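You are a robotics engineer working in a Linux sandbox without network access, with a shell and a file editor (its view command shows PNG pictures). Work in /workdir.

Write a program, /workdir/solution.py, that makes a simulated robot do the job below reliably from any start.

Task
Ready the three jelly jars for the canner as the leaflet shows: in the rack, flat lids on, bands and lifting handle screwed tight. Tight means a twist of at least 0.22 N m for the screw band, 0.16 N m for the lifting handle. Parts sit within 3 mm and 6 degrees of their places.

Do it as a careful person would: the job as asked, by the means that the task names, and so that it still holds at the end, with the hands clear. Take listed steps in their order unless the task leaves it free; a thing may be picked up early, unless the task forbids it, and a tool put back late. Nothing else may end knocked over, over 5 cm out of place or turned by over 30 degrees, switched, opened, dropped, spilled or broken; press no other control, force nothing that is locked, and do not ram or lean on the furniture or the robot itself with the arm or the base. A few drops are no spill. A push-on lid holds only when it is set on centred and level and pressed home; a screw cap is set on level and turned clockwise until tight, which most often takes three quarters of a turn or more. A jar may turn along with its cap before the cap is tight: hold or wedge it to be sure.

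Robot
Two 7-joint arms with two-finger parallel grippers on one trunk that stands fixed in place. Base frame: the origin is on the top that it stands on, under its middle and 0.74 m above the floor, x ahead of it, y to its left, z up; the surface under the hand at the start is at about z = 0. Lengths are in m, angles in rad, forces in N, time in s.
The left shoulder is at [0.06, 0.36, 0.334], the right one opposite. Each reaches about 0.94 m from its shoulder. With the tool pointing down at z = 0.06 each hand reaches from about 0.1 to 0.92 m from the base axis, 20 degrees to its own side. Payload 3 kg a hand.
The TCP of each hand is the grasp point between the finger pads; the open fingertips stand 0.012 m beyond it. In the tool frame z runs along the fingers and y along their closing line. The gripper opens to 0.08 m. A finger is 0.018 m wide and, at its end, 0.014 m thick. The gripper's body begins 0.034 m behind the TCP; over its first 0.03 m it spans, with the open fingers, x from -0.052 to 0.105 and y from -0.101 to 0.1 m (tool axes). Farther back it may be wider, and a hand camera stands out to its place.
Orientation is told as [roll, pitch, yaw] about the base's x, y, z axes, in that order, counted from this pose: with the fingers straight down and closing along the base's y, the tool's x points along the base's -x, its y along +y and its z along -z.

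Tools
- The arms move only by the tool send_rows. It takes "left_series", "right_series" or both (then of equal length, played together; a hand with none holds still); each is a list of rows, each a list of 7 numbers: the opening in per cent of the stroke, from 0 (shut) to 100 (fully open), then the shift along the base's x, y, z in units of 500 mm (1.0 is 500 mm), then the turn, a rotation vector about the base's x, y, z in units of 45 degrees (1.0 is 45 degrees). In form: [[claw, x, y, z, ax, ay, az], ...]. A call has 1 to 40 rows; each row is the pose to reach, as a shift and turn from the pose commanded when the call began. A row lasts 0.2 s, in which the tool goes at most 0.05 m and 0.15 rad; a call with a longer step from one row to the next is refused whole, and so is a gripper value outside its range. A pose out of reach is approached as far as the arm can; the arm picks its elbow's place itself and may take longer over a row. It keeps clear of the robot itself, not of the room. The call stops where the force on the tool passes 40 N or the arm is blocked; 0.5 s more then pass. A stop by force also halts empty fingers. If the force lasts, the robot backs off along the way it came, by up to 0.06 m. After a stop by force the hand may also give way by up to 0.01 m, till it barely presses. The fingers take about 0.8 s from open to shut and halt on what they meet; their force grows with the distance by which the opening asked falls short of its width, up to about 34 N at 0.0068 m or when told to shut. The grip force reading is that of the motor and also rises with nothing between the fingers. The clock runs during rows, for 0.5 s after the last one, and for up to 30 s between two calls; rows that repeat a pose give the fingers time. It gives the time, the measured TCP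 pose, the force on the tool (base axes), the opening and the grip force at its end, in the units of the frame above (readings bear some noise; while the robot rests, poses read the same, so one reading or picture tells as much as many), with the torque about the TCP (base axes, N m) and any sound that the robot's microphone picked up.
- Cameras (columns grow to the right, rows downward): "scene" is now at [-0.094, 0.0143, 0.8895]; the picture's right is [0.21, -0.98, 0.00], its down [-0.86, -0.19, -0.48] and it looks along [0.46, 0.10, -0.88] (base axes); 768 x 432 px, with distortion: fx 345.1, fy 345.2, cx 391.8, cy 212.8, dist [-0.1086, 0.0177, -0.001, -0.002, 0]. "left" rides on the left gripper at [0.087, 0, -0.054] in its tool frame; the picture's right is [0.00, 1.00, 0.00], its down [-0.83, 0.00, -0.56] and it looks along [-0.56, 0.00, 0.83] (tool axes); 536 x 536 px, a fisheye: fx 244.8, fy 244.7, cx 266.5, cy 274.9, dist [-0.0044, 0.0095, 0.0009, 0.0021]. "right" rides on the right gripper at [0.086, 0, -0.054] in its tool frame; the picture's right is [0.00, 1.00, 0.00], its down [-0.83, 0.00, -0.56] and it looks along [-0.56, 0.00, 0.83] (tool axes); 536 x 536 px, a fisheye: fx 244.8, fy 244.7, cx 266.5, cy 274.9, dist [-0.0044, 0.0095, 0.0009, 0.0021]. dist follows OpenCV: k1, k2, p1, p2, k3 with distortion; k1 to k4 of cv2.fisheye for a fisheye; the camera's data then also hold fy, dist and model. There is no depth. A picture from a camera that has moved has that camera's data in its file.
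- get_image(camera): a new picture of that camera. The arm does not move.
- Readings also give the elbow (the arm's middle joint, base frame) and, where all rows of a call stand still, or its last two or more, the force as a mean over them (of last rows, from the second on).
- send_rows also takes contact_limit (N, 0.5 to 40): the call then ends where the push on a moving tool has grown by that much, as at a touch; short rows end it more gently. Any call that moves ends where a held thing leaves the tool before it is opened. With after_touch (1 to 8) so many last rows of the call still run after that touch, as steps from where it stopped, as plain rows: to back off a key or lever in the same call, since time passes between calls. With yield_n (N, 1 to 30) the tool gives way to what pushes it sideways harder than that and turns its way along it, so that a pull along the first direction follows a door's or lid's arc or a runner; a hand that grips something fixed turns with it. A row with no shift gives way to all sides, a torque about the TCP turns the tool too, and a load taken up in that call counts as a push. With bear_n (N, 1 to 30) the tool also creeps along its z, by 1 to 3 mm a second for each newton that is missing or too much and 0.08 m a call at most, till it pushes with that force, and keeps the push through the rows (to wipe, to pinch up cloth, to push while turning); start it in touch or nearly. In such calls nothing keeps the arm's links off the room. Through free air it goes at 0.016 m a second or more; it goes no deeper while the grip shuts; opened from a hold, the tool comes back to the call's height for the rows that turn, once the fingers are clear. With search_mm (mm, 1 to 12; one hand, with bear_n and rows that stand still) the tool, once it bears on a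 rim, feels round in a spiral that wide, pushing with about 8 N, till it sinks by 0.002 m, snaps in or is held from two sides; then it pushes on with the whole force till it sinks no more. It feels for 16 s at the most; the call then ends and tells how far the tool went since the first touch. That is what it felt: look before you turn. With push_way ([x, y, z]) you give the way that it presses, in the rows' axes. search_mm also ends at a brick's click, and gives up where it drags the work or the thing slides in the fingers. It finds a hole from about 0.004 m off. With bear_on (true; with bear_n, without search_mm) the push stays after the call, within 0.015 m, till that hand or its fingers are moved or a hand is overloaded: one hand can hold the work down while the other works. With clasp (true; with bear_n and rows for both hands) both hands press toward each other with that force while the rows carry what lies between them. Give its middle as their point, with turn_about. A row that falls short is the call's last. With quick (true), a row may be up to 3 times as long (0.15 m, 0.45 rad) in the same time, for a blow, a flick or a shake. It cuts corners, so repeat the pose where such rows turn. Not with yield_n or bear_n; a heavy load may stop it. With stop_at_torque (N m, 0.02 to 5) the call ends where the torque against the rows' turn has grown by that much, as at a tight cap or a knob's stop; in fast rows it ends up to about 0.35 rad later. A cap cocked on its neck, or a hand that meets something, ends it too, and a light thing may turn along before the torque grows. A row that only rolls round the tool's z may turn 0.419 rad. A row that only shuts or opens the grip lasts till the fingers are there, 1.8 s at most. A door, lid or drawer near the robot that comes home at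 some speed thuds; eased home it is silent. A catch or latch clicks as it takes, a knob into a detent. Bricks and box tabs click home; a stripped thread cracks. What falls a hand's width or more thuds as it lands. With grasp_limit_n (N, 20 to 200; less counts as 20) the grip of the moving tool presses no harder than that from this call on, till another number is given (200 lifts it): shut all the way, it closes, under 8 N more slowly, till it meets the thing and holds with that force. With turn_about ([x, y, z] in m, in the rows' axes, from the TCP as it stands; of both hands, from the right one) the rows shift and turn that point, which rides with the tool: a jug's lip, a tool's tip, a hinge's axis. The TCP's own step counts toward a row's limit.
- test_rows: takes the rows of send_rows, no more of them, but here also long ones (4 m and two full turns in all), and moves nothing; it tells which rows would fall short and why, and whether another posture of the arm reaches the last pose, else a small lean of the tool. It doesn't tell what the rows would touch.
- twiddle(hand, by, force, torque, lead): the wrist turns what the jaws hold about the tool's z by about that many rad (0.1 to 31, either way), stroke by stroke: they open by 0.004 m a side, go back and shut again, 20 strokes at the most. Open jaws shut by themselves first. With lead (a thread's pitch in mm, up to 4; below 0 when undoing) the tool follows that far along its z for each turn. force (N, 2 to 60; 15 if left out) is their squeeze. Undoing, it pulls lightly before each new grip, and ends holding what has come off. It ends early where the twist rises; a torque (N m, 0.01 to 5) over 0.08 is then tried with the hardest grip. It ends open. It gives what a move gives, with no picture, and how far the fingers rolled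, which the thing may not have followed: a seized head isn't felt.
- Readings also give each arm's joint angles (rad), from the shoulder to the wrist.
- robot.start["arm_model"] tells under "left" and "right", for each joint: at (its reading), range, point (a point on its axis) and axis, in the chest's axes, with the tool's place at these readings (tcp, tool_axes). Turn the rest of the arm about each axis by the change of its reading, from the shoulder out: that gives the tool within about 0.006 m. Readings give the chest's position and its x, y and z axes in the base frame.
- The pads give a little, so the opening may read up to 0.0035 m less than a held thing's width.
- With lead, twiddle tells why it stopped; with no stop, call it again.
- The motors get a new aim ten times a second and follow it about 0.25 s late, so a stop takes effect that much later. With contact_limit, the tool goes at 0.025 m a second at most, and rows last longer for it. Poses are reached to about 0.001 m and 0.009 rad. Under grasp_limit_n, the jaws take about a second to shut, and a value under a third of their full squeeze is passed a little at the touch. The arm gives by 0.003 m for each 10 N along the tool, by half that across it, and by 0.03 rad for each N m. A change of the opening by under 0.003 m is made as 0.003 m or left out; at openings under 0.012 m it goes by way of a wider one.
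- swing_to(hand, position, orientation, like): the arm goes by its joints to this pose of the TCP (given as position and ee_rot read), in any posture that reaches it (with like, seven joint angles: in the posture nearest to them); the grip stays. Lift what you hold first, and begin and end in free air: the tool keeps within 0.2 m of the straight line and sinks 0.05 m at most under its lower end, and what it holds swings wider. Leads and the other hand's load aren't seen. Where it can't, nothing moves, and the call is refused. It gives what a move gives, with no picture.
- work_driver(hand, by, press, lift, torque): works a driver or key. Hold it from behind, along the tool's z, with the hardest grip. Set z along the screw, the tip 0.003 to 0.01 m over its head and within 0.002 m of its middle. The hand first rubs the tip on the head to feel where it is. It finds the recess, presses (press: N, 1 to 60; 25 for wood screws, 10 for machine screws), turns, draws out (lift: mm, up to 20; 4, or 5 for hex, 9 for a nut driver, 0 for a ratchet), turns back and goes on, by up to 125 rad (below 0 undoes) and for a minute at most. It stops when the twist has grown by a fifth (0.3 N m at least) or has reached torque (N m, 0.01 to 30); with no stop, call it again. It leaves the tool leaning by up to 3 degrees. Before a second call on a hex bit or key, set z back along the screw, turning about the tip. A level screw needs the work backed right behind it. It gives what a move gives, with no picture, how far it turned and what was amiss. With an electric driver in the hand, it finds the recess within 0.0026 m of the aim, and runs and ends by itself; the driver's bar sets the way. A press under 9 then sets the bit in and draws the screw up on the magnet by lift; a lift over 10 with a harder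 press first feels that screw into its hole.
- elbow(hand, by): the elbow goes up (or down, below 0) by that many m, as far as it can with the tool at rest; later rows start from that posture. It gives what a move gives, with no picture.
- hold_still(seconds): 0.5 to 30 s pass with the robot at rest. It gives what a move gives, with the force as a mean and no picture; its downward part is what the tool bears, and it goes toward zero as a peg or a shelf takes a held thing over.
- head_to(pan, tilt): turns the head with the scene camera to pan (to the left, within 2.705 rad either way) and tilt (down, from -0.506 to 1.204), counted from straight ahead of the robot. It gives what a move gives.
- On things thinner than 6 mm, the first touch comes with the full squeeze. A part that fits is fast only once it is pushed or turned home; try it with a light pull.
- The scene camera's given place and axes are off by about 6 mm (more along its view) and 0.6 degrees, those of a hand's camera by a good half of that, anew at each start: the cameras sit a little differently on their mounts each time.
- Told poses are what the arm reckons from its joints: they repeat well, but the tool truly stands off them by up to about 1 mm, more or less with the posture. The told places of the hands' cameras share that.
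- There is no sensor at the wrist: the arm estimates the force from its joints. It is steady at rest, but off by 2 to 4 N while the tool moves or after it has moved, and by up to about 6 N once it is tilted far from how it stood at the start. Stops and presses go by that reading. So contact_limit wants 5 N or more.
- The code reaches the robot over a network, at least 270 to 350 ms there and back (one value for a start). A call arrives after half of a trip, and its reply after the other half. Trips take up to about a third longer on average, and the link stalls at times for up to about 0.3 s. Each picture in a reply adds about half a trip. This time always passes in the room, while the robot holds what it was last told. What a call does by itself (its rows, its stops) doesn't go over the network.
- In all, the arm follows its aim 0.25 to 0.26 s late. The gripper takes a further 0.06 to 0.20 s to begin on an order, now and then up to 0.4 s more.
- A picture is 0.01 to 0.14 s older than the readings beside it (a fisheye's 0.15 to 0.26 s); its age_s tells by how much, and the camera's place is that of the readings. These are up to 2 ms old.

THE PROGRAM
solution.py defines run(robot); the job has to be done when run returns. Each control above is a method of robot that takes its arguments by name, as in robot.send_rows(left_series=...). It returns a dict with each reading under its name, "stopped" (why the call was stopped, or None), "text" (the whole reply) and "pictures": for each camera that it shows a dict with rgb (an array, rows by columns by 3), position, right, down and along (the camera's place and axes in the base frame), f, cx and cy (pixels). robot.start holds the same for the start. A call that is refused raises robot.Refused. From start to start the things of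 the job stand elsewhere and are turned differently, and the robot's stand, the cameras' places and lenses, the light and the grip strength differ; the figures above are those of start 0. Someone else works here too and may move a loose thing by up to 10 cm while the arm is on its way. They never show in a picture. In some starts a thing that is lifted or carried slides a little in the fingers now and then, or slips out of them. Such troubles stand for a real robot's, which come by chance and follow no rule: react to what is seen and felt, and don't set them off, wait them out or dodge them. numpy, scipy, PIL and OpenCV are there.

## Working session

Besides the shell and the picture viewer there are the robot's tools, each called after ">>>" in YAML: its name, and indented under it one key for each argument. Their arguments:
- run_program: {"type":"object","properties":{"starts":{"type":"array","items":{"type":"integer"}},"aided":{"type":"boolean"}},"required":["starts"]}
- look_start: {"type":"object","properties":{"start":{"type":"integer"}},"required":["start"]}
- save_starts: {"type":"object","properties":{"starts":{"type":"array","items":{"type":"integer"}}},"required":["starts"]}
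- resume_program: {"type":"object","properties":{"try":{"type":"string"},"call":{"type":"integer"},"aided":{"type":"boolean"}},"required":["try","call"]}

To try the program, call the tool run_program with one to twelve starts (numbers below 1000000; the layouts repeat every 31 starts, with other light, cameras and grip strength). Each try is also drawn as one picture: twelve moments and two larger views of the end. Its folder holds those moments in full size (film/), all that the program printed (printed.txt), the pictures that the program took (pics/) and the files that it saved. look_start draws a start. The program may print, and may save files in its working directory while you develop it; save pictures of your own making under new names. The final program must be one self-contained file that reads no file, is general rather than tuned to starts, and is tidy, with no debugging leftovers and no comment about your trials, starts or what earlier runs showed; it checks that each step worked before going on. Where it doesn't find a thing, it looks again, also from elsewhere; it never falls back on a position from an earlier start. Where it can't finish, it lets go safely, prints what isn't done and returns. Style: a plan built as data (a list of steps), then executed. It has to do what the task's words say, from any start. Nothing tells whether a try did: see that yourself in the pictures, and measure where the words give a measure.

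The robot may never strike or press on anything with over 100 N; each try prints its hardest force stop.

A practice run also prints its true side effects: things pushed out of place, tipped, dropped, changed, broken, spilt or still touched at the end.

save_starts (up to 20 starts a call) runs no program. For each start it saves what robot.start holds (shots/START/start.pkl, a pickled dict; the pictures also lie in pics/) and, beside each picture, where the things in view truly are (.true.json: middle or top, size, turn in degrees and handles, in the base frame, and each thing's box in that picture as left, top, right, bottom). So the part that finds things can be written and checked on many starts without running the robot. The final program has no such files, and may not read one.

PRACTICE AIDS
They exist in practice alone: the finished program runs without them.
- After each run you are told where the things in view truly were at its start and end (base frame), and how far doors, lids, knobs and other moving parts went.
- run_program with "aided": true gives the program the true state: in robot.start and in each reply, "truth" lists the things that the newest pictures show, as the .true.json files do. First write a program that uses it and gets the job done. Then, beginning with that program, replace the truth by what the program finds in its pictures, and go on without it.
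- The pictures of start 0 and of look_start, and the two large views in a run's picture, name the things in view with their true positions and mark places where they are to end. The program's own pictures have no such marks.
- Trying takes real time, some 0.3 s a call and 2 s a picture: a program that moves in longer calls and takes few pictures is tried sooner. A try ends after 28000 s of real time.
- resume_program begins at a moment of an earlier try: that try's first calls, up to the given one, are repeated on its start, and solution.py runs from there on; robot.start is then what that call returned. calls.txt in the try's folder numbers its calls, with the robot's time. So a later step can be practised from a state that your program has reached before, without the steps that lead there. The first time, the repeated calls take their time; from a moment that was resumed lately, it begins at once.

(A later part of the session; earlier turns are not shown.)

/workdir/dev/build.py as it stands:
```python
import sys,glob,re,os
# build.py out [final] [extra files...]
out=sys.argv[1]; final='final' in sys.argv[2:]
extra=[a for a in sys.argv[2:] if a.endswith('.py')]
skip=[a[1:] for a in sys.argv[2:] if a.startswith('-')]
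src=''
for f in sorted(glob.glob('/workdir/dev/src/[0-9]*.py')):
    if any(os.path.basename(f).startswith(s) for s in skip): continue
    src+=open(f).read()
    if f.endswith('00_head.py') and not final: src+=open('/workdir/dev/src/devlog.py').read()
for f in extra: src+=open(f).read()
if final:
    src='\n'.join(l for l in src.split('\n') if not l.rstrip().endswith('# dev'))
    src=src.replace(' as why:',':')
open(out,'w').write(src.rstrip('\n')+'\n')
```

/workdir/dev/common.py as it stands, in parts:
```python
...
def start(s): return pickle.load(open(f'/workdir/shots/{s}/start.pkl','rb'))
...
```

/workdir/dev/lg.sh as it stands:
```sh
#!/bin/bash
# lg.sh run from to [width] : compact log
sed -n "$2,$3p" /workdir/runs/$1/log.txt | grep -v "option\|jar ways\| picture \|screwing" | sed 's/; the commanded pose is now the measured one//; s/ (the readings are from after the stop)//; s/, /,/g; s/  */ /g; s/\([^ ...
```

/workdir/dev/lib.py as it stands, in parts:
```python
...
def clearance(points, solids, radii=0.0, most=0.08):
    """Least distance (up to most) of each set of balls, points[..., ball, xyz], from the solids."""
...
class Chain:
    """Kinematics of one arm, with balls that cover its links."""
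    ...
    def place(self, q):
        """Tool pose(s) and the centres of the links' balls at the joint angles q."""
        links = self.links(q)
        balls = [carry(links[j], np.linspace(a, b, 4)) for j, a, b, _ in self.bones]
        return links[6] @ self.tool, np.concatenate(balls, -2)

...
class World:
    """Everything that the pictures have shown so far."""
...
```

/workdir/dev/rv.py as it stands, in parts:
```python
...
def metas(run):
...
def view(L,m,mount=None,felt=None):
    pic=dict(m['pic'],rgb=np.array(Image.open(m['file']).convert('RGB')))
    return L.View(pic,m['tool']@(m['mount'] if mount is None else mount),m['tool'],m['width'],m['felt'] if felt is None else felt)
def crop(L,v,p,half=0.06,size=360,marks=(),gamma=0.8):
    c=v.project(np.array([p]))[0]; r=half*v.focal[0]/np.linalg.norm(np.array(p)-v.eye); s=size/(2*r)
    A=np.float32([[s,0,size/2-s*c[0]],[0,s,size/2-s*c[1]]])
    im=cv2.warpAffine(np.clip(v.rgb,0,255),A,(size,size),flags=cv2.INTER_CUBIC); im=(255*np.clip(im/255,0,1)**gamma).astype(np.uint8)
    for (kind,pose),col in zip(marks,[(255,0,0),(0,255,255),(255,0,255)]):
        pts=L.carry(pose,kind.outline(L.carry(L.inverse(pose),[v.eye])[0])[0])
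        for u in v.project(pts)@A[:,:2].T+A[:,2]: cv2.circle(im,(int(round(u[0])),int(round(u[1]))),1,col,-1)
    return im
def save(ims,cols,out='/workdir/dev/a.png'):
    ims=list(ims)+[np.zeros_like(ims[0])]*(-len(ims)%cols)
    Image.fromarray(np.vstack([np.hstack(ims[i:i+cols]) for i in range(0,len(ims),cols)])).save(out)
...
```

```bash
cd /workdir; dev/lg.sh 031_start74 226 275 250; echo; dev/lg.sh 031_start70 346 412 200
```

```text
STEP jar 3 into the rack
PLAN jar [.4998 .1626 .0363] tilt 18 2
route right [ .44 -.56 .34] [-.34 -.37 -.13 2.43 -.05 1.07 -2.01] 2 free top .34
 #79 r 177.3 [.5172,-.3157,.2618] [-.058,.023,2.099] F [.0,.3,-.4] Tz .17 w .066 .0 q [.2,-.2,-.11,2.51,-.03,.77,-1.98] 
 #80 r 180.0 [.4411,-.5593,.3401] [-.002,.005,1.569] F [-1.1,.4,-.5] Tz .08 w .066 .2 q [-.34,-.37,-.13,2.44,-.06,1.07,-2.0] 
 #81 l 181.4 [.4397,.2397,.3397] [-.002,.0,-1.569] F [.5,.4,-.5] Tz .05 w .0741 .1 q [-.12,-.5,.39,2.52,.21,1.1,-1.44] 
route left [.5 .1878 .1144] [ 1.39 .38 -1.02 2.46 1.12 .68 -2.13] 4 free top .34
 #82 l 188.4 [.2059,-.1178,.3113] [-.101,-.257,-2.461] F [2.2,-.5,1.0] Tz .02 w .0741 .1 q [.36,-.15,.81,2.24,.44,1.08,-1.54] 
 #83 l 191.3 [.2622,-.1103,.2266] [-.321,-.491,-2.199] F [.0,-3.6,-1.3] Tz -.09 w .0741 .2 q [.87,.12,.13,2.22,.64,1.05,-1.67] 
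 #84 l 193.3 [.3767,.0046,.1273] [-.265,-.436,-1.822] F [1.4,-.9,.2] Tz -.05 w .0741 .0 q [1.17,.24,-.44,2.38,.89,.82,-1.86] 
 #85 l 195.2 [.5,.1879,.1148] [-.003,-.318,-1.578] F [.3,-1.4,-.4] Tz .1 w .0741 .0 q [1.32,.33,-.95,2.46,1.08,.65,-2.1] 
 near jar [-1.9 -1.7] [-1.3 -.2 1.4] [-.3052 .0048] .65
 ERR jar [.2 .4 .7] tilt 18.2 true 19 [.498,.162,.037] 21.0
 #87 l 197.3 [.4977,.1829,.1009] [.014,-.313,-1.585] F [1.9,-.8,1.5] Tz -.03 w .0741 .1 q [1.29,.37,-.9,2.46,1.16,.62,-2.15] 
 #88 l 200.6 [.4977,.1666,.0491] [.012,-.314,-1.576] F [1.5,-.9,1.7] Tz .03 w .0741 .1 q [1.21,.54,-.76,2.38,1.37,.63,-2.27] 
 #89 l 202.2 [.4977,.1667,.0492] [.012,-.312,-1.576] F [.9,-1.3,1.7] Tz -.02 w .0528 32.6 q [1.21,.54,-.76,2.38,1.37,.63,-2.27] 
 #90 l 204.1 [.4973,.1661,.1346] [.012,-.314,-1.576] F [1.7,-1.3,-2.2] Tz -.08 w .0201 .1 q [1.4,.26,-.99,2.47,1.0,.61,-1.99] ['stopped in row 5 (left hand): the held thing left the tool']
TROUBLE the jar is no longer between the fingers 
 #91 l 205.9 [.4974,.1662,.1346] [.012,-.312,-1.576] F [1.8,-1.7,-2.2] Tz -.07 w .0339 .1 q [1.4,.26,-.99,2.47,1.0,.61,-1.99] 
 #92 l 207.5 [.4969,.1787,.1724] [.012,-.312,-1.576] F [1.1,-1.4,-.4] Tz .05 w .0339 .1 q [1.49,.07,-1.13,2.52,.69,.57,-1.79] 
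 #93 l 208.7 [.498,.1789,.176] [.012,-.314,-1.576] F [1.3,-.4,-1.3] Tz .01 w .0339 .0 q [1.5,.05,-1.14,2.52,.65,.57,-1.76] ['the left forearm leant on something,up to 50 N','hardest press of base,trunk or arm so far: 39 N','stops so far: 1','stopped 
TROUBLE the left hand did not get where it was sent (stopped in row 2 (left hand): the arm was blocked (forearm on something outside)) 
 #94 l 209.9 [.4979,.1786,.1761] [.011,-.309,-1.58] F [.3,-.6,-1.9] Tz -.05 w .0339 .0 q [1.5,.05,-1.14,2.52,.64,.57,-1.76] ['the left forearm leant on something,up to 43 N','hardest press of base,trunk or arm so far: 40 N','stops so far: 2','stopped
TROUBLE the left hand did not get where it was sent (stopped in row 2 (left hand): the arm was blocked (forearm on something outside)) 
 #95 l 211.8 [.4904,.1693,.1719] [.01,-.304,-1.581] F [1.7,1.3,.2] Tz -.02 w .0339 .0 q [1.51,.05,-1.12,2.53,.66,.55,-1.74] ['the left forearm leant on something,up to 38 N','hardest press of base,trunk or arm so far: 40 N','stops so far: 3','stopped
TROUBLE the left hand did not get where it was sent (stopped in row 2 (left hand): the arm was blocked (forearm on something outside)) 
 #96 l 213.8 [.4834,.16,.1695] [.012,-.304,-1.581] F [-.1,-1.6,.2] Tz .09 w .0339 .0 q [1.52,.05,-1.1,2.55,.66,.53,-1.72] ['the left forearm leant on something,up to 41 N','hardest press of base,trunk or arm so far: 40 N','stops so far: 4','stopped i
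TROUBLE the left hand did not get where it was sent (stopped in row 2 (left hand): the arm was blocked (forearm on something outside)) 
 #97 l 215.9 [.4768,.1514,.1678] [.012,-.301,-1.583] F [2.5,-.1,1.1] Tz -.06 w .0339 .1 q [1.53,.04,-1.09,2.56,.65,.52,-1.7] ['the left forearm leant on something,up to 60 N','hardest press of base,trunk or arm so far: 58 N','stops so far: 5','stoppe
TROUBLE the left hand did not get where it was sent (stopped in row 2 (left hand): the arm was blocked (forearm on something outside)) 
 #98 l 217.2 [.4771,.1516,.1713] [.011,-.295,-1.586] F [1.2,.8,1.4] Tz .12 w .0339 .0 q [1.53,.02,-1.09,2.56,.6,.52,-1.66] ['the left forearm leant on something,up to 64 N','hardest press of base,trunk or arm so far: 58 N','stops so far: 6','stopped 
TROUBLE the left hand did not get where it was sent (stopped in row 2 (left hand): the arm was blocked (forearm on something outside)) 
 #99 l 218.3 [.4754,.1503,.1711] [.01,-.29,-1.588] F [.2,.8,-.1] Tz .01 w .0339 .1 q [1.54,.02,-1.09,2.56,.59,.51,-1.65] ['the left forearm leant on something,up to 34 N','hardest press of base,trunk or arm so far: 58 N','stops so far: 7','stopped in
route left [.44 .24 .34] [-.09 -.5 .37 2.52 .19 1.1 -1.43] 2 free top .34
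 #100 l 220.9 [.4538,.1281,.1637] [-.019,-.29,-1.62] F [1.6,.8,.1] Tz .12 w .0339 .1 q [1.56,.02,-1.05,2.58,.61,.52,-1.64] ['the left forearm leant on something,up to 42 N','hardest press of base,trunk or arm so far: 58 N','stops so far: 8','stopped 

STEP flat lid onto jar 2
PLAN lid [.2795 .0052 .0295] tilt 0 1
route left [.44 .56 .34] [-.31 -.37 -.16 2.43 -.07 1.07 1.14] 1 free top .34
 #137 l 315.2 [.4398,.5608,.3404] [-.002,.0,1.576] F [.8,-1.1,.8] Tz -.08 w .0616 .1 q [-.3,-.37,-.18,2.43,-.07,1.07,1.15] 
 #138 r 316.5 [.4403,-.56,.3394] [-.003,.004,1.571] F [-2.7,.5,.6] Tz -.21 w .0698 .0 q [-.33,-.37,-.15,2.44,-.06,1.06,-2.0] 
route right [.2795 .0052 .1098] [ 1.11 .1 -.08 2.64 .02 .39 -2.13] 1 free top .34
 #139 r 318.8 [.4886,-.2356,.2205] [.0,-.003,2.365] F [-1.3,-1.9,-.2] Tz -.04 w .0698 .0 q [.37,-.13,-.09,2.54,-.01,.74,-2.07] 
 #140 r 321.8 [.28,.0047,.1105] [.003,-.002,3.138] F [-1.5,1.3,-1.7] Tz .02 w .0698 .0 q [1.04,.1,-.01,2.64,.0,.4,-2.11] 
 near lid [-.463 -.1066] [-.2658 -.1227 . ] [-.2041 .0263] .79
 ERR lid [-.9 .1 .5] tilt .0 true 0 [.28,.005,.029] -94.0
 #142 r 323.6 [.2792,.005,.0941] [-.002,.002,-3.138] F [-1.8,-.1,.3] Tz .02 w .0698 .0 q [1.04,.15,-.01,2.64,.0,.34,-2.12] 
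 #143 r 326.9 [.2792,.0051,.0398] [-.002,.002,-3.138] F [-3.2,.5,.4] Tz .11 w .0698 .0 q [1.02,.33,.0,2.61,-.01,.2,-2.11] 
 #144 r 328.6 [.2791,.0051,.0398] [-.002,.002,-3.138] F [-3.2,.5,.5] Tz .11 w .0472 41.1 q [1.02,.33,.0,2.61,-.01,.2,-2.11] 
 #145 r 330.2 [.2785,.0053,.0978] [-.002,.002,-3.138] F [-1.0,1.7,-.5] Tz -.17 w .0472 39.5 q [1.01,.14,.02,2.65,-.01,.35,-2.11] 
route right [.3266 .2416 .1353] [ 1.14 .57 .01 1.78 -.01 .79 -2.24] 1 held top .14
 #146 r 332.4 [.3205,.1782,.1237] [.012,-.002,-2.95] F [-2.8,.8,1.3] Tz .1 w .0014 .0 q [1.07,.45,.05,2.03,-.05,.68,-2.18] ['stopped (right hand): the held thing left the tool']
TROUBLE the lid is no longer between the fingers 
 #147 r 334.2 [.3211,.1781,.1638] [.01,-.002,-2.951] F [-1.2,1.0,-1.7] Tz .05 w .0 29.7 q [1.05,.37,.07,2.03,-.04,.75,-2.18] 
 #148 r 335.4 [.321,.1777,.1736] [.01,-.002,-2.951] F [-3.0,1.9,-1.3] Tz .13 w .0 30.1 q [1.05,.35,.07,2.02,-.04,.77,-2.18] 
route right [ .44 -.56 .34] [-.34 -.37 -.13 2.43 -.05 1.07 -2.01] 1 free top .34
 #149 r 338.9 [.4405,-.5605,.3399] [.0,.003,1.567] F [-1.8,1.7,-1.6] Tz -.12 w .0 29.4 q [-.34,-.36,-.14,2.43,-.06,1.07,-2.0] 
route left [.3801 .2031 .211 ] [ .51 -.13 -.19 2.53 .28 1.2 .44] 1 free top .34
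 #150 l 341.3 [.3796,.2031,.2105] [.004,.522,.283] F [2.2,-.3,1.6] Tz -.07 w .0616 .0 q [.48,-.13,-.16,2.53,.29,1.19,.44] 
route left [.3589 .1672 .211 ] [ 1.16 -.15 -.44 2.53 -.37 1.22 -.38] 1 free top .21
 #152 l 344.1 [.3592,.167,.2108] [-.001,.527,-1.325] F [.5,.8,2.0] Tz -.05 w .0616 .2 q [1.1,-.14,-.39,2.53,-.36,1.22,-.39] 
route left [.4282 .2211 .1972] [ .69 -.24 -.35 2.72 -.14 .65 -2.36] 1 free top .21
 #154 l 348.3 [.4281,.2213,.1975] [.0,.0,-2.82] F [.5,-.6,.5] Tz -.08 w .0616 .0 q [.72,-.25,-.38,2.72,-.15,.65,-2.35] 
 rack rim [ 2.2 -.6] .5747
 rack turn .0 2.6
 ERR rack [ 1.3 -.3 -. ] tilt .0 true 0 [.353,.195,.013] -91.0
 cup 0 .0 .9135
 stack 0 lid [-2.1 .6] .7718
 ERR lid [.1 .6 . ] tilt .0 true 0 [.406,.194,.065] -34.0
 cup 1 1.0 .0
 stack 1 jar [-.6151 .446 ] .7865
 ERR jar [.1 .4 . ] tilt .0 true 0 [.328,.241,.034] 47.0
 cup 2 .6734 .0
 stack 2 jar [-3.9 1.2] .6288
 ERR jar [-.5 -.1 . ] tilt .0 true 0 [.326,.15,.034] 6.0
 found jar [.3279 .2415 .0339] tilt 1 .66 apart .000
 found jar [.323 .1474 .0342] tilt 8 .64 apart .004
 found lid [.4058 .1945 .0645] tilt 3 .79 apart .001
 found lid [.292 .1977 .0006] tilt 4 .76 apart .131
 ERR lid [-.4 .9 -2.5] tilt .0 true 180 [.293,.197,.005] 137.0
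 found lid [ .4551 -.0105 .027 ] tilt 2 .74 apart .004
 found lid [.2924 .1975 .0041] tilt 12 .71 apart .002
 found lid [.4108 .1965 .0504] tilt 10 .40 apart .015
 found band [ .389 -.0156 .0675] tilt 8 .28 apart .090
 found band [.3028 .199 .0576] tilt 16 .25 apart .295
 found band [.2736 .2407 .0049] tilt 18 .16 apart .340
 found handle [.3665 .186 .0795] tilt 81 .22 apart .280
 found handle [.3833 .2158 .0824] tilt 83 .15 apart .248
STEP flat lid onto jar 2
PLAN lid [.2926 .1979 .0025] tilt 0 1
PLAN lid [ .4559 -.0071 .0295] tilt 0 1
```

View /workdir/runs/031_start74/film.png

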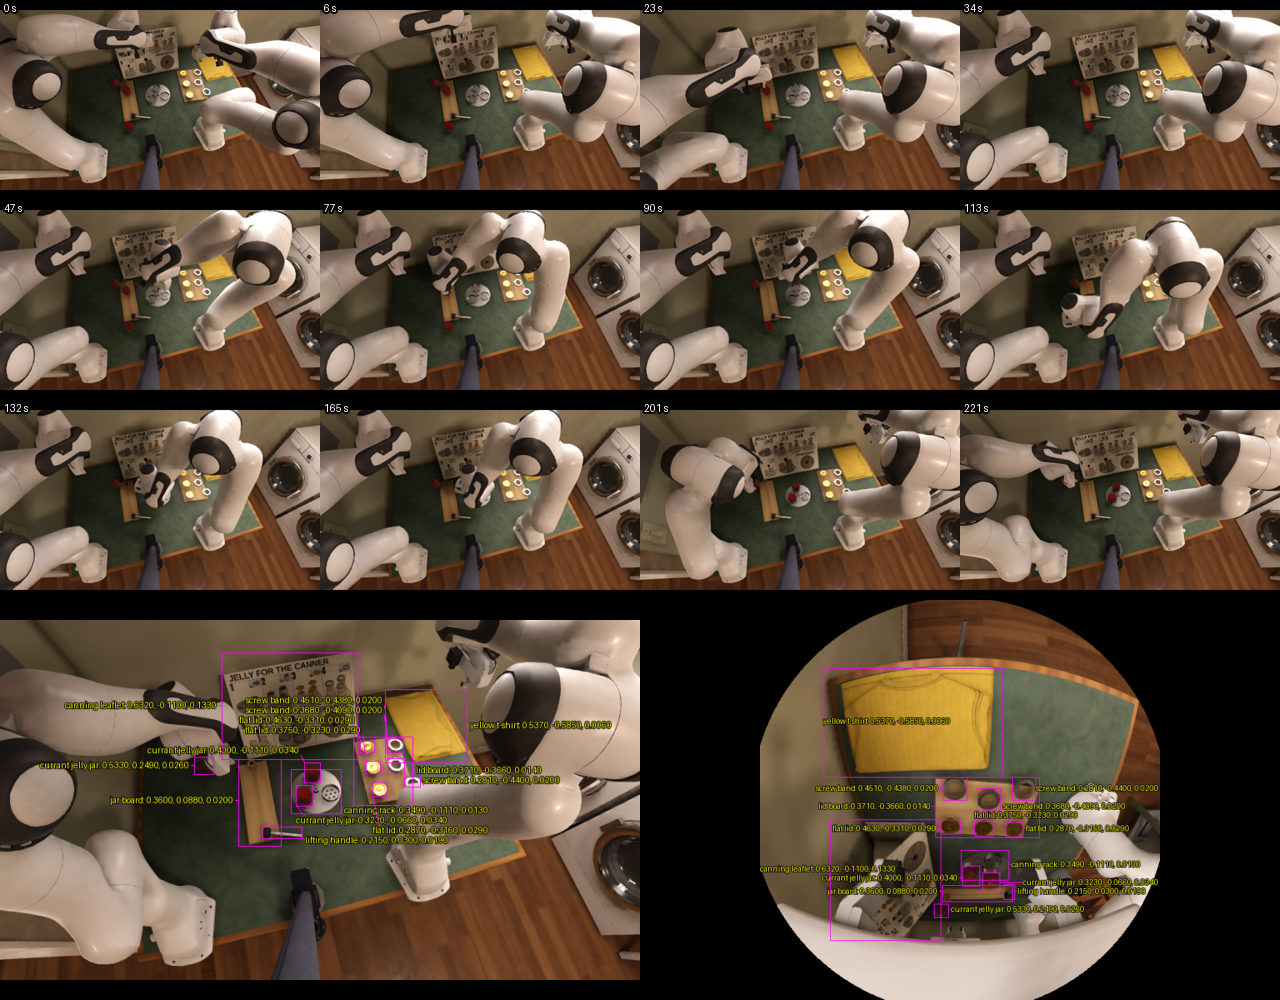

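View /workdir/runs/031_start70/film.png

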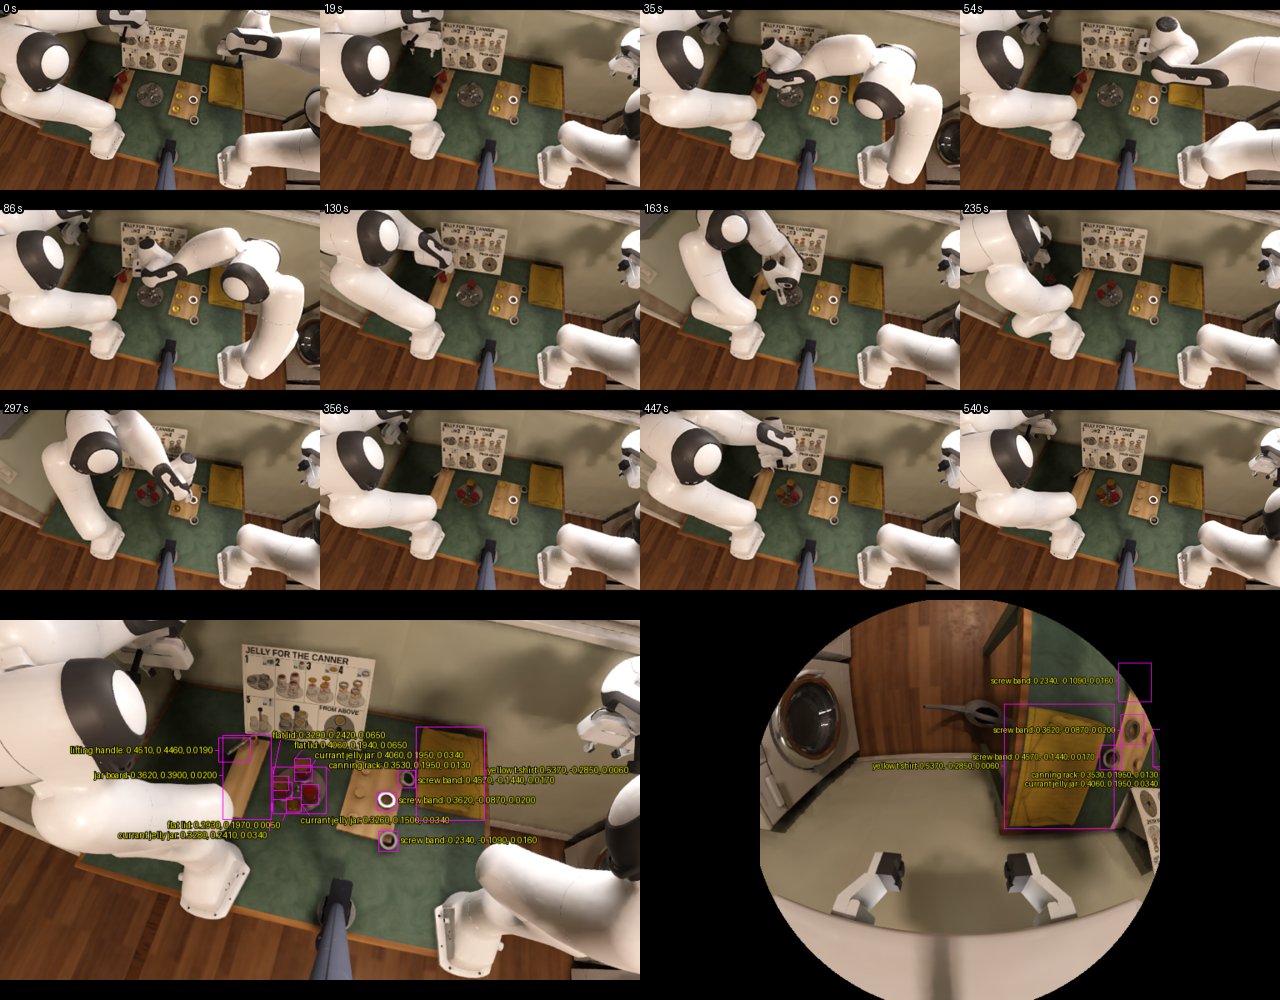

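```bash
cd /workdir; for d in runs/0{1,2,3}*; do [ -f $d/log.txt ] && grep -H -n "left the tool" $d/log.txt | grep -v TROUBLE | cut -c1-110; done; echo; grep -l "true 1[0-9][0-9] " runs/0*/log.txt; ls runs | wc -l; ls runs | sed 's/_start.*//' | uniq -c | tr '\n' ' '
```

```text
runs/023_start1/log.txt:889:  #280 l 614.5 [0.3231, -0.0464, 0.0892] [0.14, 0.182, -1.523] F [-1.0, 0.1, 0.0] 
runs/023_start18/log.txt:178:  #63 l 124.7 [0.314, 0.2645, 0.1346] [0.091, 0.213, 1.825] F [1.1, 0.4, 0.2] Tz 
runs/023_start18/log.txt:462:  #173 l 372.7 [0.3963, -0.0295, 0.133] [-0.005, -0.009, -1.331] F [0.2, 0.4, -0.
runs/023_start9/log.txt:1313:  #511 l 1194.3 [0.3705, 0.224, 0.1248] [-0.567, 0.091, -1.997] F [1.3, -0.7, 1.7
runs/027_start4/log.txt:21:ok  left 53.5 [ 0.3 -0.3  0.   2.3  0.   1.1  0. ] [ 0.56 -0.21 -0.38  2.38  0.1   
runs/029_start34/log.txt:254:  #89 l 194.5 [0.3703, 0.6077, 0.1256] [-0.002, -0.075, -2.362] F [-0.5, 1.7, -0.
runs/029_start34/log.txt:301:  #104 l 227.8 [0.3751, 0.6119, 0.1275] [0.0, -0.066, -2.353] F [1.7, 0.7, -2.6] 
runs/029_start60/log.txt:265:  #96 l 190.1 [0.4048, -0.1213, 0.1342] [0.002, -0.01, -1.599] F [0.4, -1.5, -0.1
runs/029_start60/log.txt:379:  #135 l 270.5 [0.5169, -0.2475, 0.3571] [0.338, 0.44, 3.007] F [-0.3, -1.0, 0.3]
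runs/029_start60/log.txt:801:  #341 l 673.9 [0.492, 0.0815, 0.1939] [-0.002, 0.066, -0.782] F [1.4, -0.8, 1.7]
runs/030_start35/log.txt:461:  #175 l 412.7 [0.475, 0.422, 0.0575] [-0.213, -0.002, -1.035] F [-0.4, -0.5, 2.5
runs/031_start70/log.txt:368:  #146 r 332.4 [0.3205, 0.1782, 0.1237] [0.012, -0.002, -2.95] F [-2.8, 0.8, 1.3]
runs/031_start74/log.txt:253:  #90 l 204.1 [0.4973, 0.1661, 0.1346] [0.012, -0.314, -1.576] F [1.7, -1.3, -2.2
runs/031_start81/log.txt:132:  #43 r 79.9 [0.3267, 0.3915, 0.1283] [0.0, -0.073, 1.573] F [0.7, 1.2, 2.1] Tz -
runs/031_start81/log.txt:428:  #161 r 332.5 [0.4447, -0.0189, 0.0976] [0.0, 0.0, 1.567] F [-0.1, 2.0, 1.1] Tz 

runs/031_start70/log.txt
70
      1 003       1 004       1 005       1 006       1 007       1 008       1 009       1 010       1 011       1 012       1 013       1 014       1 015       1 016       3 017       6 018       2 019       4 020       1 021       1 022       6 023       1 024       1 025       1 026       1 027       1 028      10 029       8 030      10 031 
```

```bash
cd /workdir; cat dev/rv.py; cat dev/src/34_rack.py | head -60; cat dev/src/35_table.py; ls runs/031_start70 runs/031_start70/pics | head -30
```

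```text
"""views of a run"""
import sys,glob,pickle,os; sys.path.insert(0,'/workdir/dev')
import numpy as np, cv2
from PIL import Image
def metas(run):
    d='/workdir/runs/'+run; M=[]
    with open(d+'/views.pkl','rb') as f:
        while True:
            try: M.append(pickle.load(f))
            except EOFError: break
    P=[p for p in sorted(glob.glob(d+'/pics/*.png'),key=lambda p:int(os.path.basename(p).split('_')[0])) if 'scene' not in p and not os.path.basename(p).startswith('000')]
    assert len(P)==len(M),(len(P),len(M))
    for m,p in zip(M,P): m['file']=p
    return {m['n']:m for m in M}
def view(L,m,mount=None,felt=None):
    pic=dict(m['pic'],rgb=np.array(Image.open(m['file']).convert('RGB')))
    return L.View(pic,m['tool']@(m['mount'] if mount is None else mount),m['tool'],m['width'],m['felt'] if felt is None else felt)
def crop(L,v,p,half=0.06,size=360,marks=(),gamma=0.8):
    c=v.project(np.array([p]))[0]; r=half*v.focal[0]/np.linalg.norm(np.array(p)-v.eye); s=size/(2*r)
    A=np.float32([[s,0,size/2-s*c[0]],[0,s,size/2-s*c[1]]])
    im=cv2.warpAffine(np.clip(v.rgb,0,255),A,(size,size),flags=cv2.INTER_CUBIC); im=(255*np.clip(im/255,0,1)**gamma).astype(np.uint8)
    for (kind,pose),col in zip(marks,[(255,0,0),(0,255,255),(255,0,255)]):
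        pts=L.carry(pose,kind.outline(L.carry(L.inverse(pose),[v.eye])[0])[0])
        for u in v.project(pts)@A[:,:2].T+A[:,2]: cv2.circle(im,(int(round(u[0])),int(round(u[1]))),1,col,-1)
    return im
def save(ims,cols,out='/workdir/dev/a.png'):
    ims=list(ims)+[np.zeros_like(ims[0])]*(-len(ims)%cols)
    Image.fromarray(np.vstack([np.hstack(ims[i:i+cols]) for i in range(0,len(ims),cols)])).save(out)
def true(m,name,p=None):
    T=[t for t in m['truth'] if t['name'].endswith(name)]
    return T if p is None else min(T,key=lambda t:np.linalg.norm(np.array(t['centre'])-p))
# --------------------------------------------------------------------------- finding the rack

CUPS = ring(CUP_SPREAD, RACK_FLOOR, 3)
HOLES = CUPS[:, None] + carry(spin(Z, np.pi / 2.0), np.vstack([np.zeros(3), ring(HOLE_SPREAD, 0.0, 6)]))


class Rack:
    """The disc with three cups round a stud; its frame lies on the table, with x toward the first cup."""

    contrast = staticmethod(step_of((1.0, -1.5, 0.6), 0.12))

    def outline(self, eye):
        return circle_edge(RACK_RADIUS, 0.002, count=120)

    def solids(self, pose):
        return [Solid(pose, (RACK_RADIUS - 0.001, 0.001)), Solid(pose, (0.008, CUP_RIM))] + [
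            Solid(pose @ frame(cup * (1.0, 1.0, 0.0)), (0.031, CUP_RIM)) for cup in CUPS]


RACK = Rack()


def spot_rack(views, low=(0.1, -0.55), high=(0.65, 0.55)):
    """The middle of the disc that has felt round it and none on it, with how well it stands out."""
    step = 0.003
    points = sheet(low, high, RACK_FLOOR, step)
    felt = seen(views, "felt", points)
    metal = seen(views, "grey", points) + seen(views, "jelly", points)
    score = (ring_mean(metal - felt, 0.0, RACK_RADIUS - 0.003, step)
             + ring_mean(felt - metal, RACK_RADIUS + 0.003, RACK_RADIUS + 0.02, step)) / 2.0
    return peaks(score, points, 1, 0.0)[0] * (1.0, 1.0, 0.0), score.max()


def find_holes(view, middle, cups=(0, 1, 2), yaws=np.radians(np.arange(-60.0, 60.0, 3.0)), reach=0.03):
    """The rack's rough pose by the holes in the given cups, which holes were found, and their pixels."""
    step, half = 0.0005, 0.082 + reach
    points = sheet(middle - half, middle + half, RACK_FLOOR, step)
    light, shown = view.read("light", points)
    dark = np.clip(blur(light, 0.004 / step) - blur(light, 0.0016 / step), -0.3, 0.3) * shown
    index = lambda spots: tuple(np.moveaxis(np.round((spots[..., :2] - points[0, 0, :2]) / step).astype(int), -1, 0))
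    shifts = lambda most, by: grid(*[np.arange(-most, most + 1e-9, by)] * 2, (0.0,))
    poses = (frame(middle + shifts(reach, 0.002))[:, None] @ spin(Z, yaws)).reshape(-1, 4, 4)
    loose = cv2.dilate(dark, np.ones((7, 7), np.uint8))
    pose = poses[np.argmax(loose[index(carry(poses, HOLES[list(cups)].reshape(-1, 3)))].sum(1))]
    found, spots = [], []
    for holes in HOLES[list(cups)]:
        tries = carry(pose, holes) + shifts(0.005, step)[:, None]
        for hole, row, column in zip(holes, *index(tries[np.argmax(dark[index(tries)].sum(1))])):
            patch = np.s_[row - 7:row + 8, column - 7:column + 8]
            top = np.unravel_index(np.argmax(dark[patch]), (15, 15))
            sight = view.eye - points[row, column]
            at_rim = points[row, column] + sight * (CUP_RIM - RACK_FLOOR) / sight[2] - carry(pose, holes)[0]
            whole = shown[patch].min() > 0.5 and np.hypot(*at_rim[:2]) < 0.026
            if whole and dark[patch].max() > 0.05 and 2 < min(top) and max(top) < 12:
                weight = np.maximum(dark[patch] - 0.6 * dark[patch].max(), 0.0)
                found.append(hole)
                spots.append(np.tensordot(weight, points[patch], 2) / weight.sum())
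    return pose, np.reshape(found, (-1, 3)), view.project(np.reshape(spots, (-1, 3)))


# --------------------------------------------------------------------------- finding the table, boards and leaflet

def table_edge(views, rack, way, least):
    """How far the felt goes along x or y before the wooden rim and the wall; least where that doesn't show."""
    reach = np.arange(rack[:3, 3] @ way + 0.32, rack[:3, 3] @ way + 0.8, 0.004)
    across = Y if way[0] else X
    points = reach[:, None, None] * way + (np.arange(-0.7, 0.7, 0.01) + rack[:3, 3] @ across)[:, None] * across
    rim = np.min([seen(views, name, points + out * way)
                  for name, out in (("felt", -0.04), ("felt", -0.02), ("wood", 0.0))], 0).sum(1)
    log("edge", way, reach[np.argmax(rim)] - rack[:3, 3] @ way, rim.max())  # dev
    return max(reach[np.argmax(rim)] + 0.005, least) if rim.max() > 4.0 else least


def level_motions(pose):
    return free_motions(pose, (X, Y), (0.25 * Z,))


def line_edge(a, b, outward, spacing=0.005):
    points = np.linspace(a, b, int(np.linalg.norm(np.subtract(a, b)) / spacing))[1:-1]
    return points, np.broadcast_to(unit(outward), points.shape)


class Board:
    """A wooden board; its frame lies on the table under its middle."""

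    contrast = staticmethod(step_of((1.0, -1.0, 0.0), 0.15))

    def __init__(self, length, width, socket=None):
        self.half, self.socket = np.array([length, width]) / 2.0, socket

    def outline(self, eye):
        x, y = self.half
        return join(*(line_edge((side * x, -y, BOARD_TOP), (side * x, y, BOARD_TOP), side * X) for side in (-1, 1)),
                    *(line_edge((-x, side * y, BOARD_TOP), (x, side * y, BOARD_TOP), side * Y) for side in (-1, 1)))

    def find(self, views, low, high):
        """Its pose, with x toward the socket if it has one, and how well it stands out."""
        step, yaws = 0.005, np.radians(np.arange(-90.0, 90.0, 4.0))
        points, offsets = sheet(low, high, BOARD_TOP, step), sheet((-0.2, -0.2), (0.201, 0.201), 0.0, step)
        wood = np.float32(seen(views, "wood", points) - seen(views, "felt", points))
        scores = []
        for yaw in yaws:
            beyond = (np.abs(offsets @ spin(Z, yaw)[:3, :2]) - self.half).max(-1)
            inside, around = beyond < 0.0, (beyond > 0.0) & (beyond < 0.02)
            kernel = np.float32(inside / inside.sum() - around / around.sum())
            scores.append(cv2.filter2D(wood, -1, kernel, borderType=cv2.BORDER_CONSTANT) / 2.0)
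        turn, row, column = np.unravel_index(np.argmax(scores), np.shape(scores))
        pose = fit(views, self, level_pose(*points[row, column, :2], yaws[turn]), motions=level_motions)[0]
        if self.socket:
            pose = max((pose, pose @ spin(Z, np.pi)), key=lambda way: -seen(
                views, "wood", carry(way, ring(0.003, 0.04, 8) + self.socket * X)).mean() + seen(
                views, "wood", carry(way, ring(0.011, 0.04, 8) + self.socket * X)).mean())
        return pose, np.max(scores)

    def solids(self, pose):
        socket = [Solid(pose @ frame(self.socket * X), (0.015, 0.04))] if self.socket else []
        return [Solid(pose, (*self.half, BOARD_TOP))] + socket


class Leaflet:
    """The folded card that stands behind the rack; its frame lies on the table under its ridge."""

    depth, width, height = 0.0965, 0.21, 0.265
    contrast = staticmethod(any_step)

    def face(self, across, up):
        """Points of the printed face, or of the table before it where up is below zero."""
        y, up = grid(across, up).T
        return np.stack([np.where(up > 0.0, up * self.depth / self.height, up) - self.depth, y, np.maximum(up, 0.0)], -1)

    def outline(self, eye):
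        foot = self.face((-self.width, self.width), (0.0,))
        top = self.face((-self.width, self.width), (0.15,))
        return join(line_edge(*foot, (-self.depth, 0.0, -self.height)),
                    line_edge(foot[0], top[0], -Y), line_edge(foot[1], top[1], Y))

    def find(self, views, rack):
        """Its pose, and how well it stands out."""
        inside = np.vstack([self.face(np.linspace(-0.2, 0.2, 15), (0.008, 0.02)),
                            self.face((-0.2, -0.19, 0.19, 0.2), np.linspace(0.01, 0.07, 4))])
        around = np.vstack([self.face(np.linspace(-0.2, 0.2, 15), (-0.006, -0.018)),
                            self.face((-0.23, -0.22, 0.22, 0.23), np.linspace(0.01, 0.07, 4))])
        spots = rack[:3, 3] + grid(np.arange(0.18, 0.36, 0.008), np.arange(-0.25, 0.25, 0.008), (0.0,))
        poses = (frame(spots)[:, None] @ spin(Z, np.radians(np.arange(-9.0, 10.0, 3.0)))).reshape(-1, 4, 4)
        scores = seen(views, "plain", carry(poses, inside)).mean(1) - seen(views, "plain", carry(poses, around)).mean(1)
        return fit(views, self, poses[np.argmax(scores)], (0.006, 0.004, 0.003, 0.002), level_motions)[0], scores.max()

    def solids(self, pose):
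        lean, half = np.arctan2(self.depth, self.height), np.hypot(self.depth, self.height) / 2.0
        faces = [frame((0.0, 0.0, self.height)) @ spin(Y, side * lean) @ frame((side * 0.015, 0.0, -half))
                 for side in (-1.0, 1.0)]
        return [Solid(pose @ face, (0.016, self.width, half)) for face in faces] + [
            Solid(pose, (self.depth / 2.0, self.width, self.height / 2.0))]


JAR_BOARD, LID_BOARD, LEAFLET = Board(0.3, 0.1, socket=0.13), Board(0.26, 0.17), Leaflet()


runs/031_start70:
calls.txt
film
film.png
log.txt
pics
printed.txt
solution.py
views.pkl

runs/031_start70/pics:
000_left.json
000_left.png
000_right.json
000_right.png
000_scene.json
000_scene.png
005_scene.json
005_scene.png
007_left.json
007_left.png
009_left.json
009_left.png
012_left.json
012_left.png
014_left.json
014_left.png
017_left.json
017_left.png
019_left.json
```

```bash
cd /workdir; python3 dev/build.py dev/lib.py; cat > /tmp/v1.py <<'EOF'
import sys; sys.path.insert(0,'/workdir/dev')
import lib as L, rv, numpy as np
M=rv.metas('031_start70'); ims=[]
ns=[n for n in M if n>=149]
print(ns)
for n in ns[:3]+ns[6:15]:
    m=M[n]; v=rv.view(L,m); ims.append(rv.crop(L,v,(0.32,0.197,0.02),0.085,400))
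rv.save(ims,4)
print([ (t['name'],t['centre'],t['tilt'],t.get('size')) for t in M[ns[0]]['truth'] if 'centre' in t])
EOF
python3 /tmp/v1.py
```

```text
[151, 153, 155, 159, 165, 173, 179, 181, 183, 186, 188, 190, 193, 195, 197, 200, 202, 204, 207, 209, 211, 213, 215, 217, 220, 222, 224, 228, 230, 232]Traceback (most recent call last):
  File "/tmp/v1.py", line 9, in <module>
    print([ (t['name'],t['centre'],t['tilt'],t.get('size')) for t in M[ns[0]]['truth'] if 'centre' in t])
                                   ~^^^^^^^^
KeyError: 'tilt'
```

View /workdir/dev/a.png

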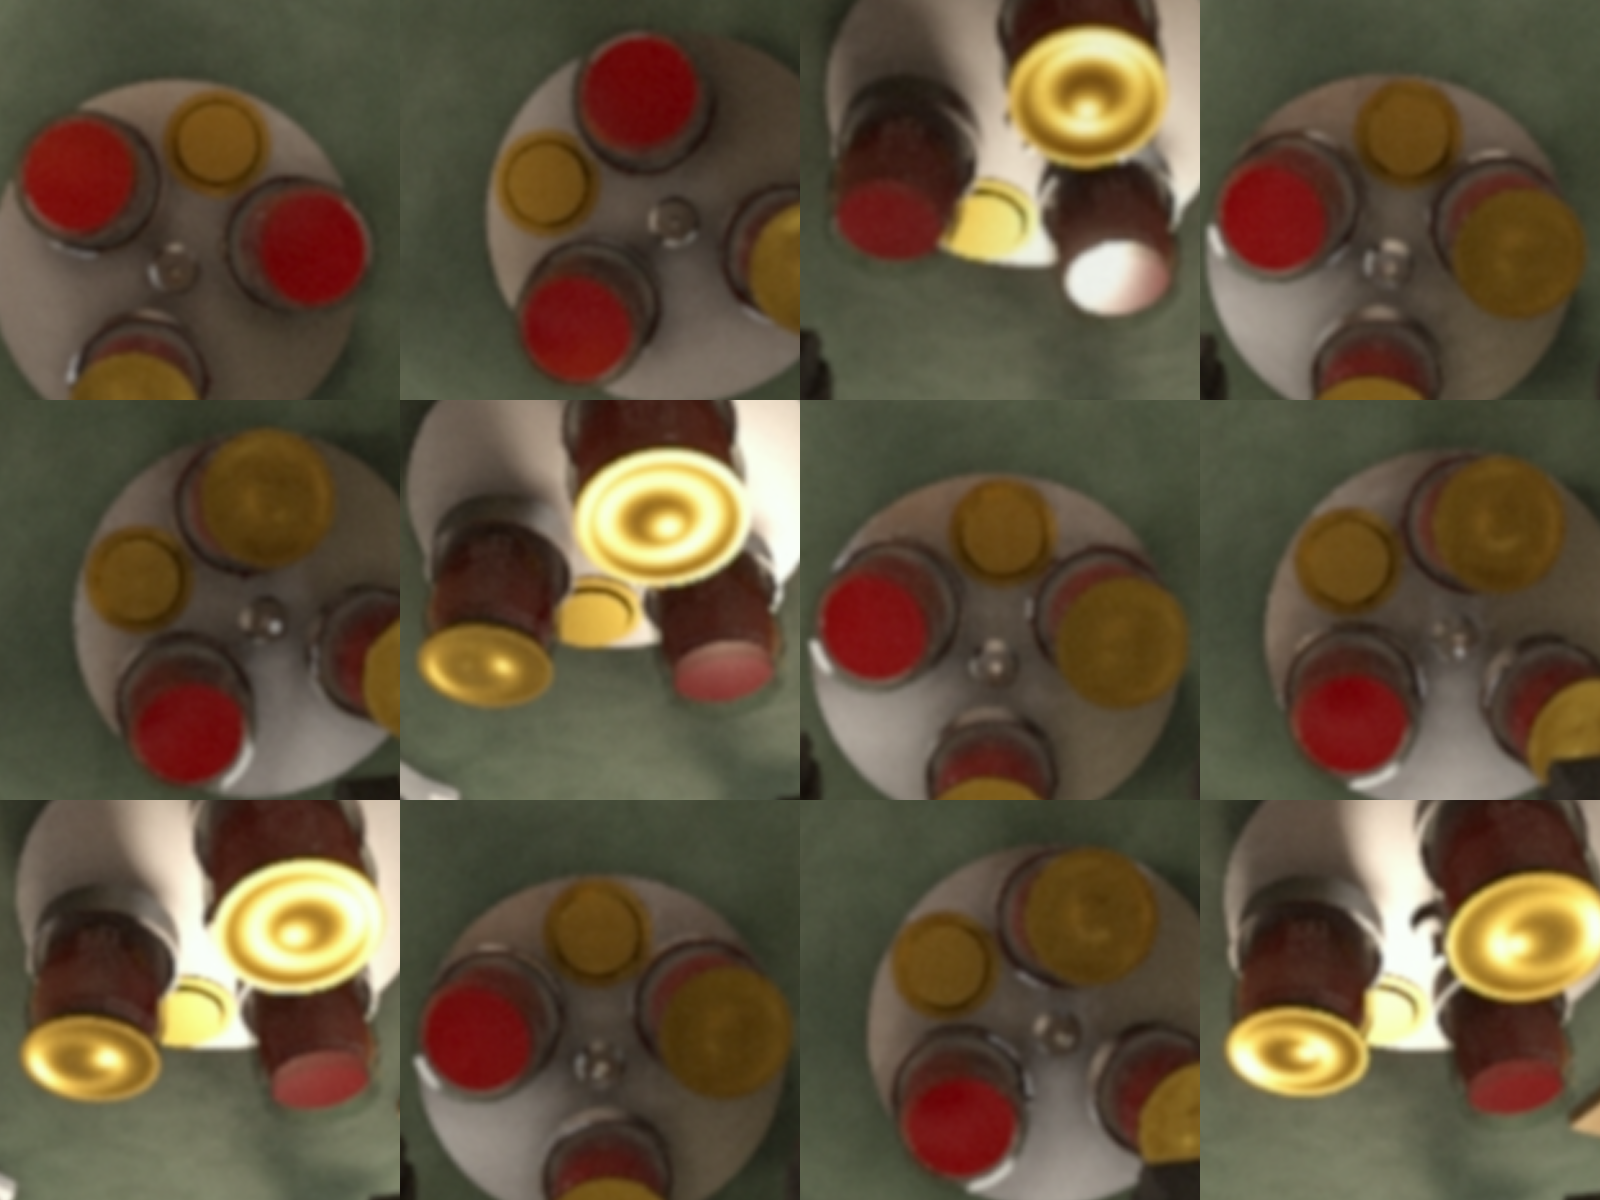

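```bash
cd /workdir; cat dev/common.py; grep -n "^edge\|^fixtures" runs/031_start74/log.txt; sed -n 257p runs/031_start74/log.txt | cut -c100-900; cat > /tmp/v2.py <<'EOF'
import sys; sys.path.insert(0,'/workdir/dev')
from common import *
import lib as L, numpy as np
from lib import *
s=start(12); C=Chain(s['arm_model']['left'],np.array(s['chest position']))
far,left=0.352+0.38,-0.11+.61
class W: pass
w=W(); w.far,w.left=far,left
room=World.room(w)
for q in ([1.32,.33,-.95,2.46,1.08,.65,-2.1],[1.4,.26,-.99,2.47,1.0,.61,-1.99],[1.49,.07,-1.13,2.52,.69,.57,-1.79],[1.5,.05,-1.14,2.52,.65,.57,-1.76],[1.54,.02,-1.09,2.56,.59,.51,-1.65],[1.56,.02,-1.05,2.58,.61,.52,-1.64]):
    T,b=C.place(np.array(q)); 
    print(T[:3,3].round(3),[round(float(clearance(b,[r],C.radii,0.3)),3) for r in room]); print('   ',b[4:12].round(3).tolist())
EOF
python3 /tmp/v2.py; ls runs/031_start74/film
```

```text
import json,pickle,glob,numpy as np,cv2
def truth(s):
    th={}
    for c in ('scene','left','right'):
        for t in json.load(open(f'/workdir/shots/{s}/pics/000_{c}.true.json'))['things']:
            if 'centre' in t: th[(t['name'],tuple(t['centre']))]=t
    return [t for k,t in sorted(th.items())]
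def start(s): return pickle.load(open(f'/workdir/shots/{s}/start.pkl','rb'))
class Cam:
    def __init__(s,d,rgb=None):
        s.p=np.array(d['position'],float); s.R=np.array([d['right'],d['down'],d['along']],float).T
        u,_,vt=np.linalg.svd(s.R); s.R=u@vt
        s.f=np.array([d['f'],d['fy']]); s.c=np.array([d['cx'],d['cy']]); s.k=np.array(d['dist'],float); s.fish=d['model']=='fisheye'
        s.rgb=d.get('rgb') if rgb is None else rgb
    def proj(s,P):
        q=(np.asarray(P,float)-s.p)@s.R
        if s.fish:
            r=np.hypot(q[...,0],q[...,1])+1e-12; t=np.arctan2(r,q[...,2]); t2=t*t
            td=t*(1+t2*(s.k[0]+t2*(s.k[1]+t2*(s.k[2]+t2*s.k[3]))))
            return q[...,:2]*(td/r)[...,None]*s.f+s.c
        x=q[...,0]/q[...,2];y=q[...,1]/q[...,2];r2=x*x+y*y;k=s.k
        m=1+r2*(k[0]+r2*(k[1]+r2*k[4]))
        return np.stack([x*m+2*k[2]*x*y+k[3]*(r2+2*x*x),y*m+k[2]*(r2+2*y*y)+2*k[3]*x*y],-1)*s.f+s.c
def load(f):
    f=f[:-4] if f.endswith('.png') else f
    return Cam(json.load(open(f+'.json')),cv2.imread(f+'.png')[...,::-1].copy())
def ortho(cam,o,u,v,w,h,res,grid=0.01,gm=0.7):
    o,u,v=map(np.array,(o,u,v))
    a=(np.arange(int(w/res))+.5)*res-w/2; b=(np.arange(int(h/res))+.5)*res-h/2
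    P=o+a[None,:,None]*u-b[:,None,None]*v
    uv=cam.proj(P).astype(np.float32)
    im=cv2.remap(cam.rgb[...,::-1],uv[...,0],uv[...,1],cv2.INTER_CUBIC)
    im=(255*(im/255.)**gm).astype(np.uint8)
    if grid:
        for i in range(-50,51):
            for j in range(-50,51):
                x=int((i*grid+w/2)/res);y=int((h/2-j*grid)/res)
                cv2.circle(im,(x,y),2 if i==0 or j==0 else 1,(0,255,255) if (i,j)!=(0,0) else (255,0,255),-1)
    return im
1:edge [1. 0. 0.] 0.38 33.5
2:edge [0. 1. 0.] 0.6 49.2
57:edge [1. 0. 0.] 0.38 35.0
58:edge [0. 1. 0.] 0.608 53.1
59:fixtures [(array([0.3648, 0.0901]), np.float32(0.58288413)), (array([ 0.3722, -0.3654]), np.float32(0.6207223))] [ 0.6323 -0.1136] 0.8526
.0 q [1.5, 0.05, -1.14, 2.52, 0.65, 0.57, -1.76] ['the left forearm leant on something, up to 50 N', 'hardest press of base, trunk or arm so far: 39 N', 'stops so far: 1', 'stopped in row 2 (left hand): the arm was blocked (forearm on something outside); the commanded pose is now the measured one']
[0.5   0.186 0.116] [0.148, 0.184, 0.3, 0.124, 0.063, 0.034]
    [[0.139, 0.18, 0.602], [0.154, 0.216, 0.612], [0.169, 0.251, 0.623], [0.184, 0.287, 0.633], [0.255, 0.198, 0.605], [0.295, 0.201, 0.54], [0.335, 0.203, 0.474], [0.375, 0.206, 0.409]]
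[0.499 0.165 0.138] [0.149, 0.188, 0.3, 0.115, 0.048, 0.018]
    [[0.125, 0.195, 0.615], [0.141, 0.231, 0.623], [0.157, 0.266, 0.632], [0.173, 0.302, 0.641], [0.241, 0.209, 0.62], [0.282, 0.206, 0.555], [0.323, 0.203, 0.49], [0.364, 0.2, 0.425]]
[0.499 0.18  0.173] [0.19, 0.188, 0.3, 0.07, -0.015, -0.042]
    [[0.118, 0.253, 0.643], [0.132, 0.29, 0.646], [0.146, 0.328, 0.648], [0.16, 0.365, 0.651], [0.233, 0.274, 0.645], [0.274, 0.262, 0.581], [0.316, 0.251, 0.518], [0.357, 0.24, 0.454]]
[0.499 0.178 0.177] [0.195, 0.188, 0.3, 0.064, -0.021, -0.046]
    [[0.117, 0.259, 0.645], [0.131, 0.297, 0.647], [0.145, 0.334, 0.649], [0.159, 0.371, 0.651], [0.232, 0.28, 0.647], [0.274, 0.267, 0.584], [0.316, 0.255, 0.521], [0.357, 0.242, 0.457]]
[0.476 0.147 0.172] [0.194, 0.21, 0.3, 0.063, -0.022, -0.048]
    [[0.108, 0.264, 0.648], [0.126, 0.3, 0.649], [0.143, 0.336, 0.65], [0.16, 0.372, 0.65], [0.225, 0.274, 0.645], [0.263, 0.257, 0.581], [0.301, 0.24, 0.516], [0.339, 0.223, 0.452]]
[0.452 0.127 0.164] [0.189, 0.223, 0.3, 0.069, -0.016, -0.043]
    [[0.103, 0.261, 0.648], [0.122, 0.296, 0.649], [0.142, 0.331, 0.649], [0.161, 0.366, 0.65], [0.22, 0.265, 0.643], [0.255, 0.246, 0.578], [0.291, 0.227, 0.513], [0.327, 0.209, 0.447]]
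00_0s.png
01_6s.png
02_23s.png
03_34s.png
04_47s.png
05_77s.png
06_90s.png
07_113s.png
08_132s.png
09_165s.png
10_201s.png
11_221s.png
```

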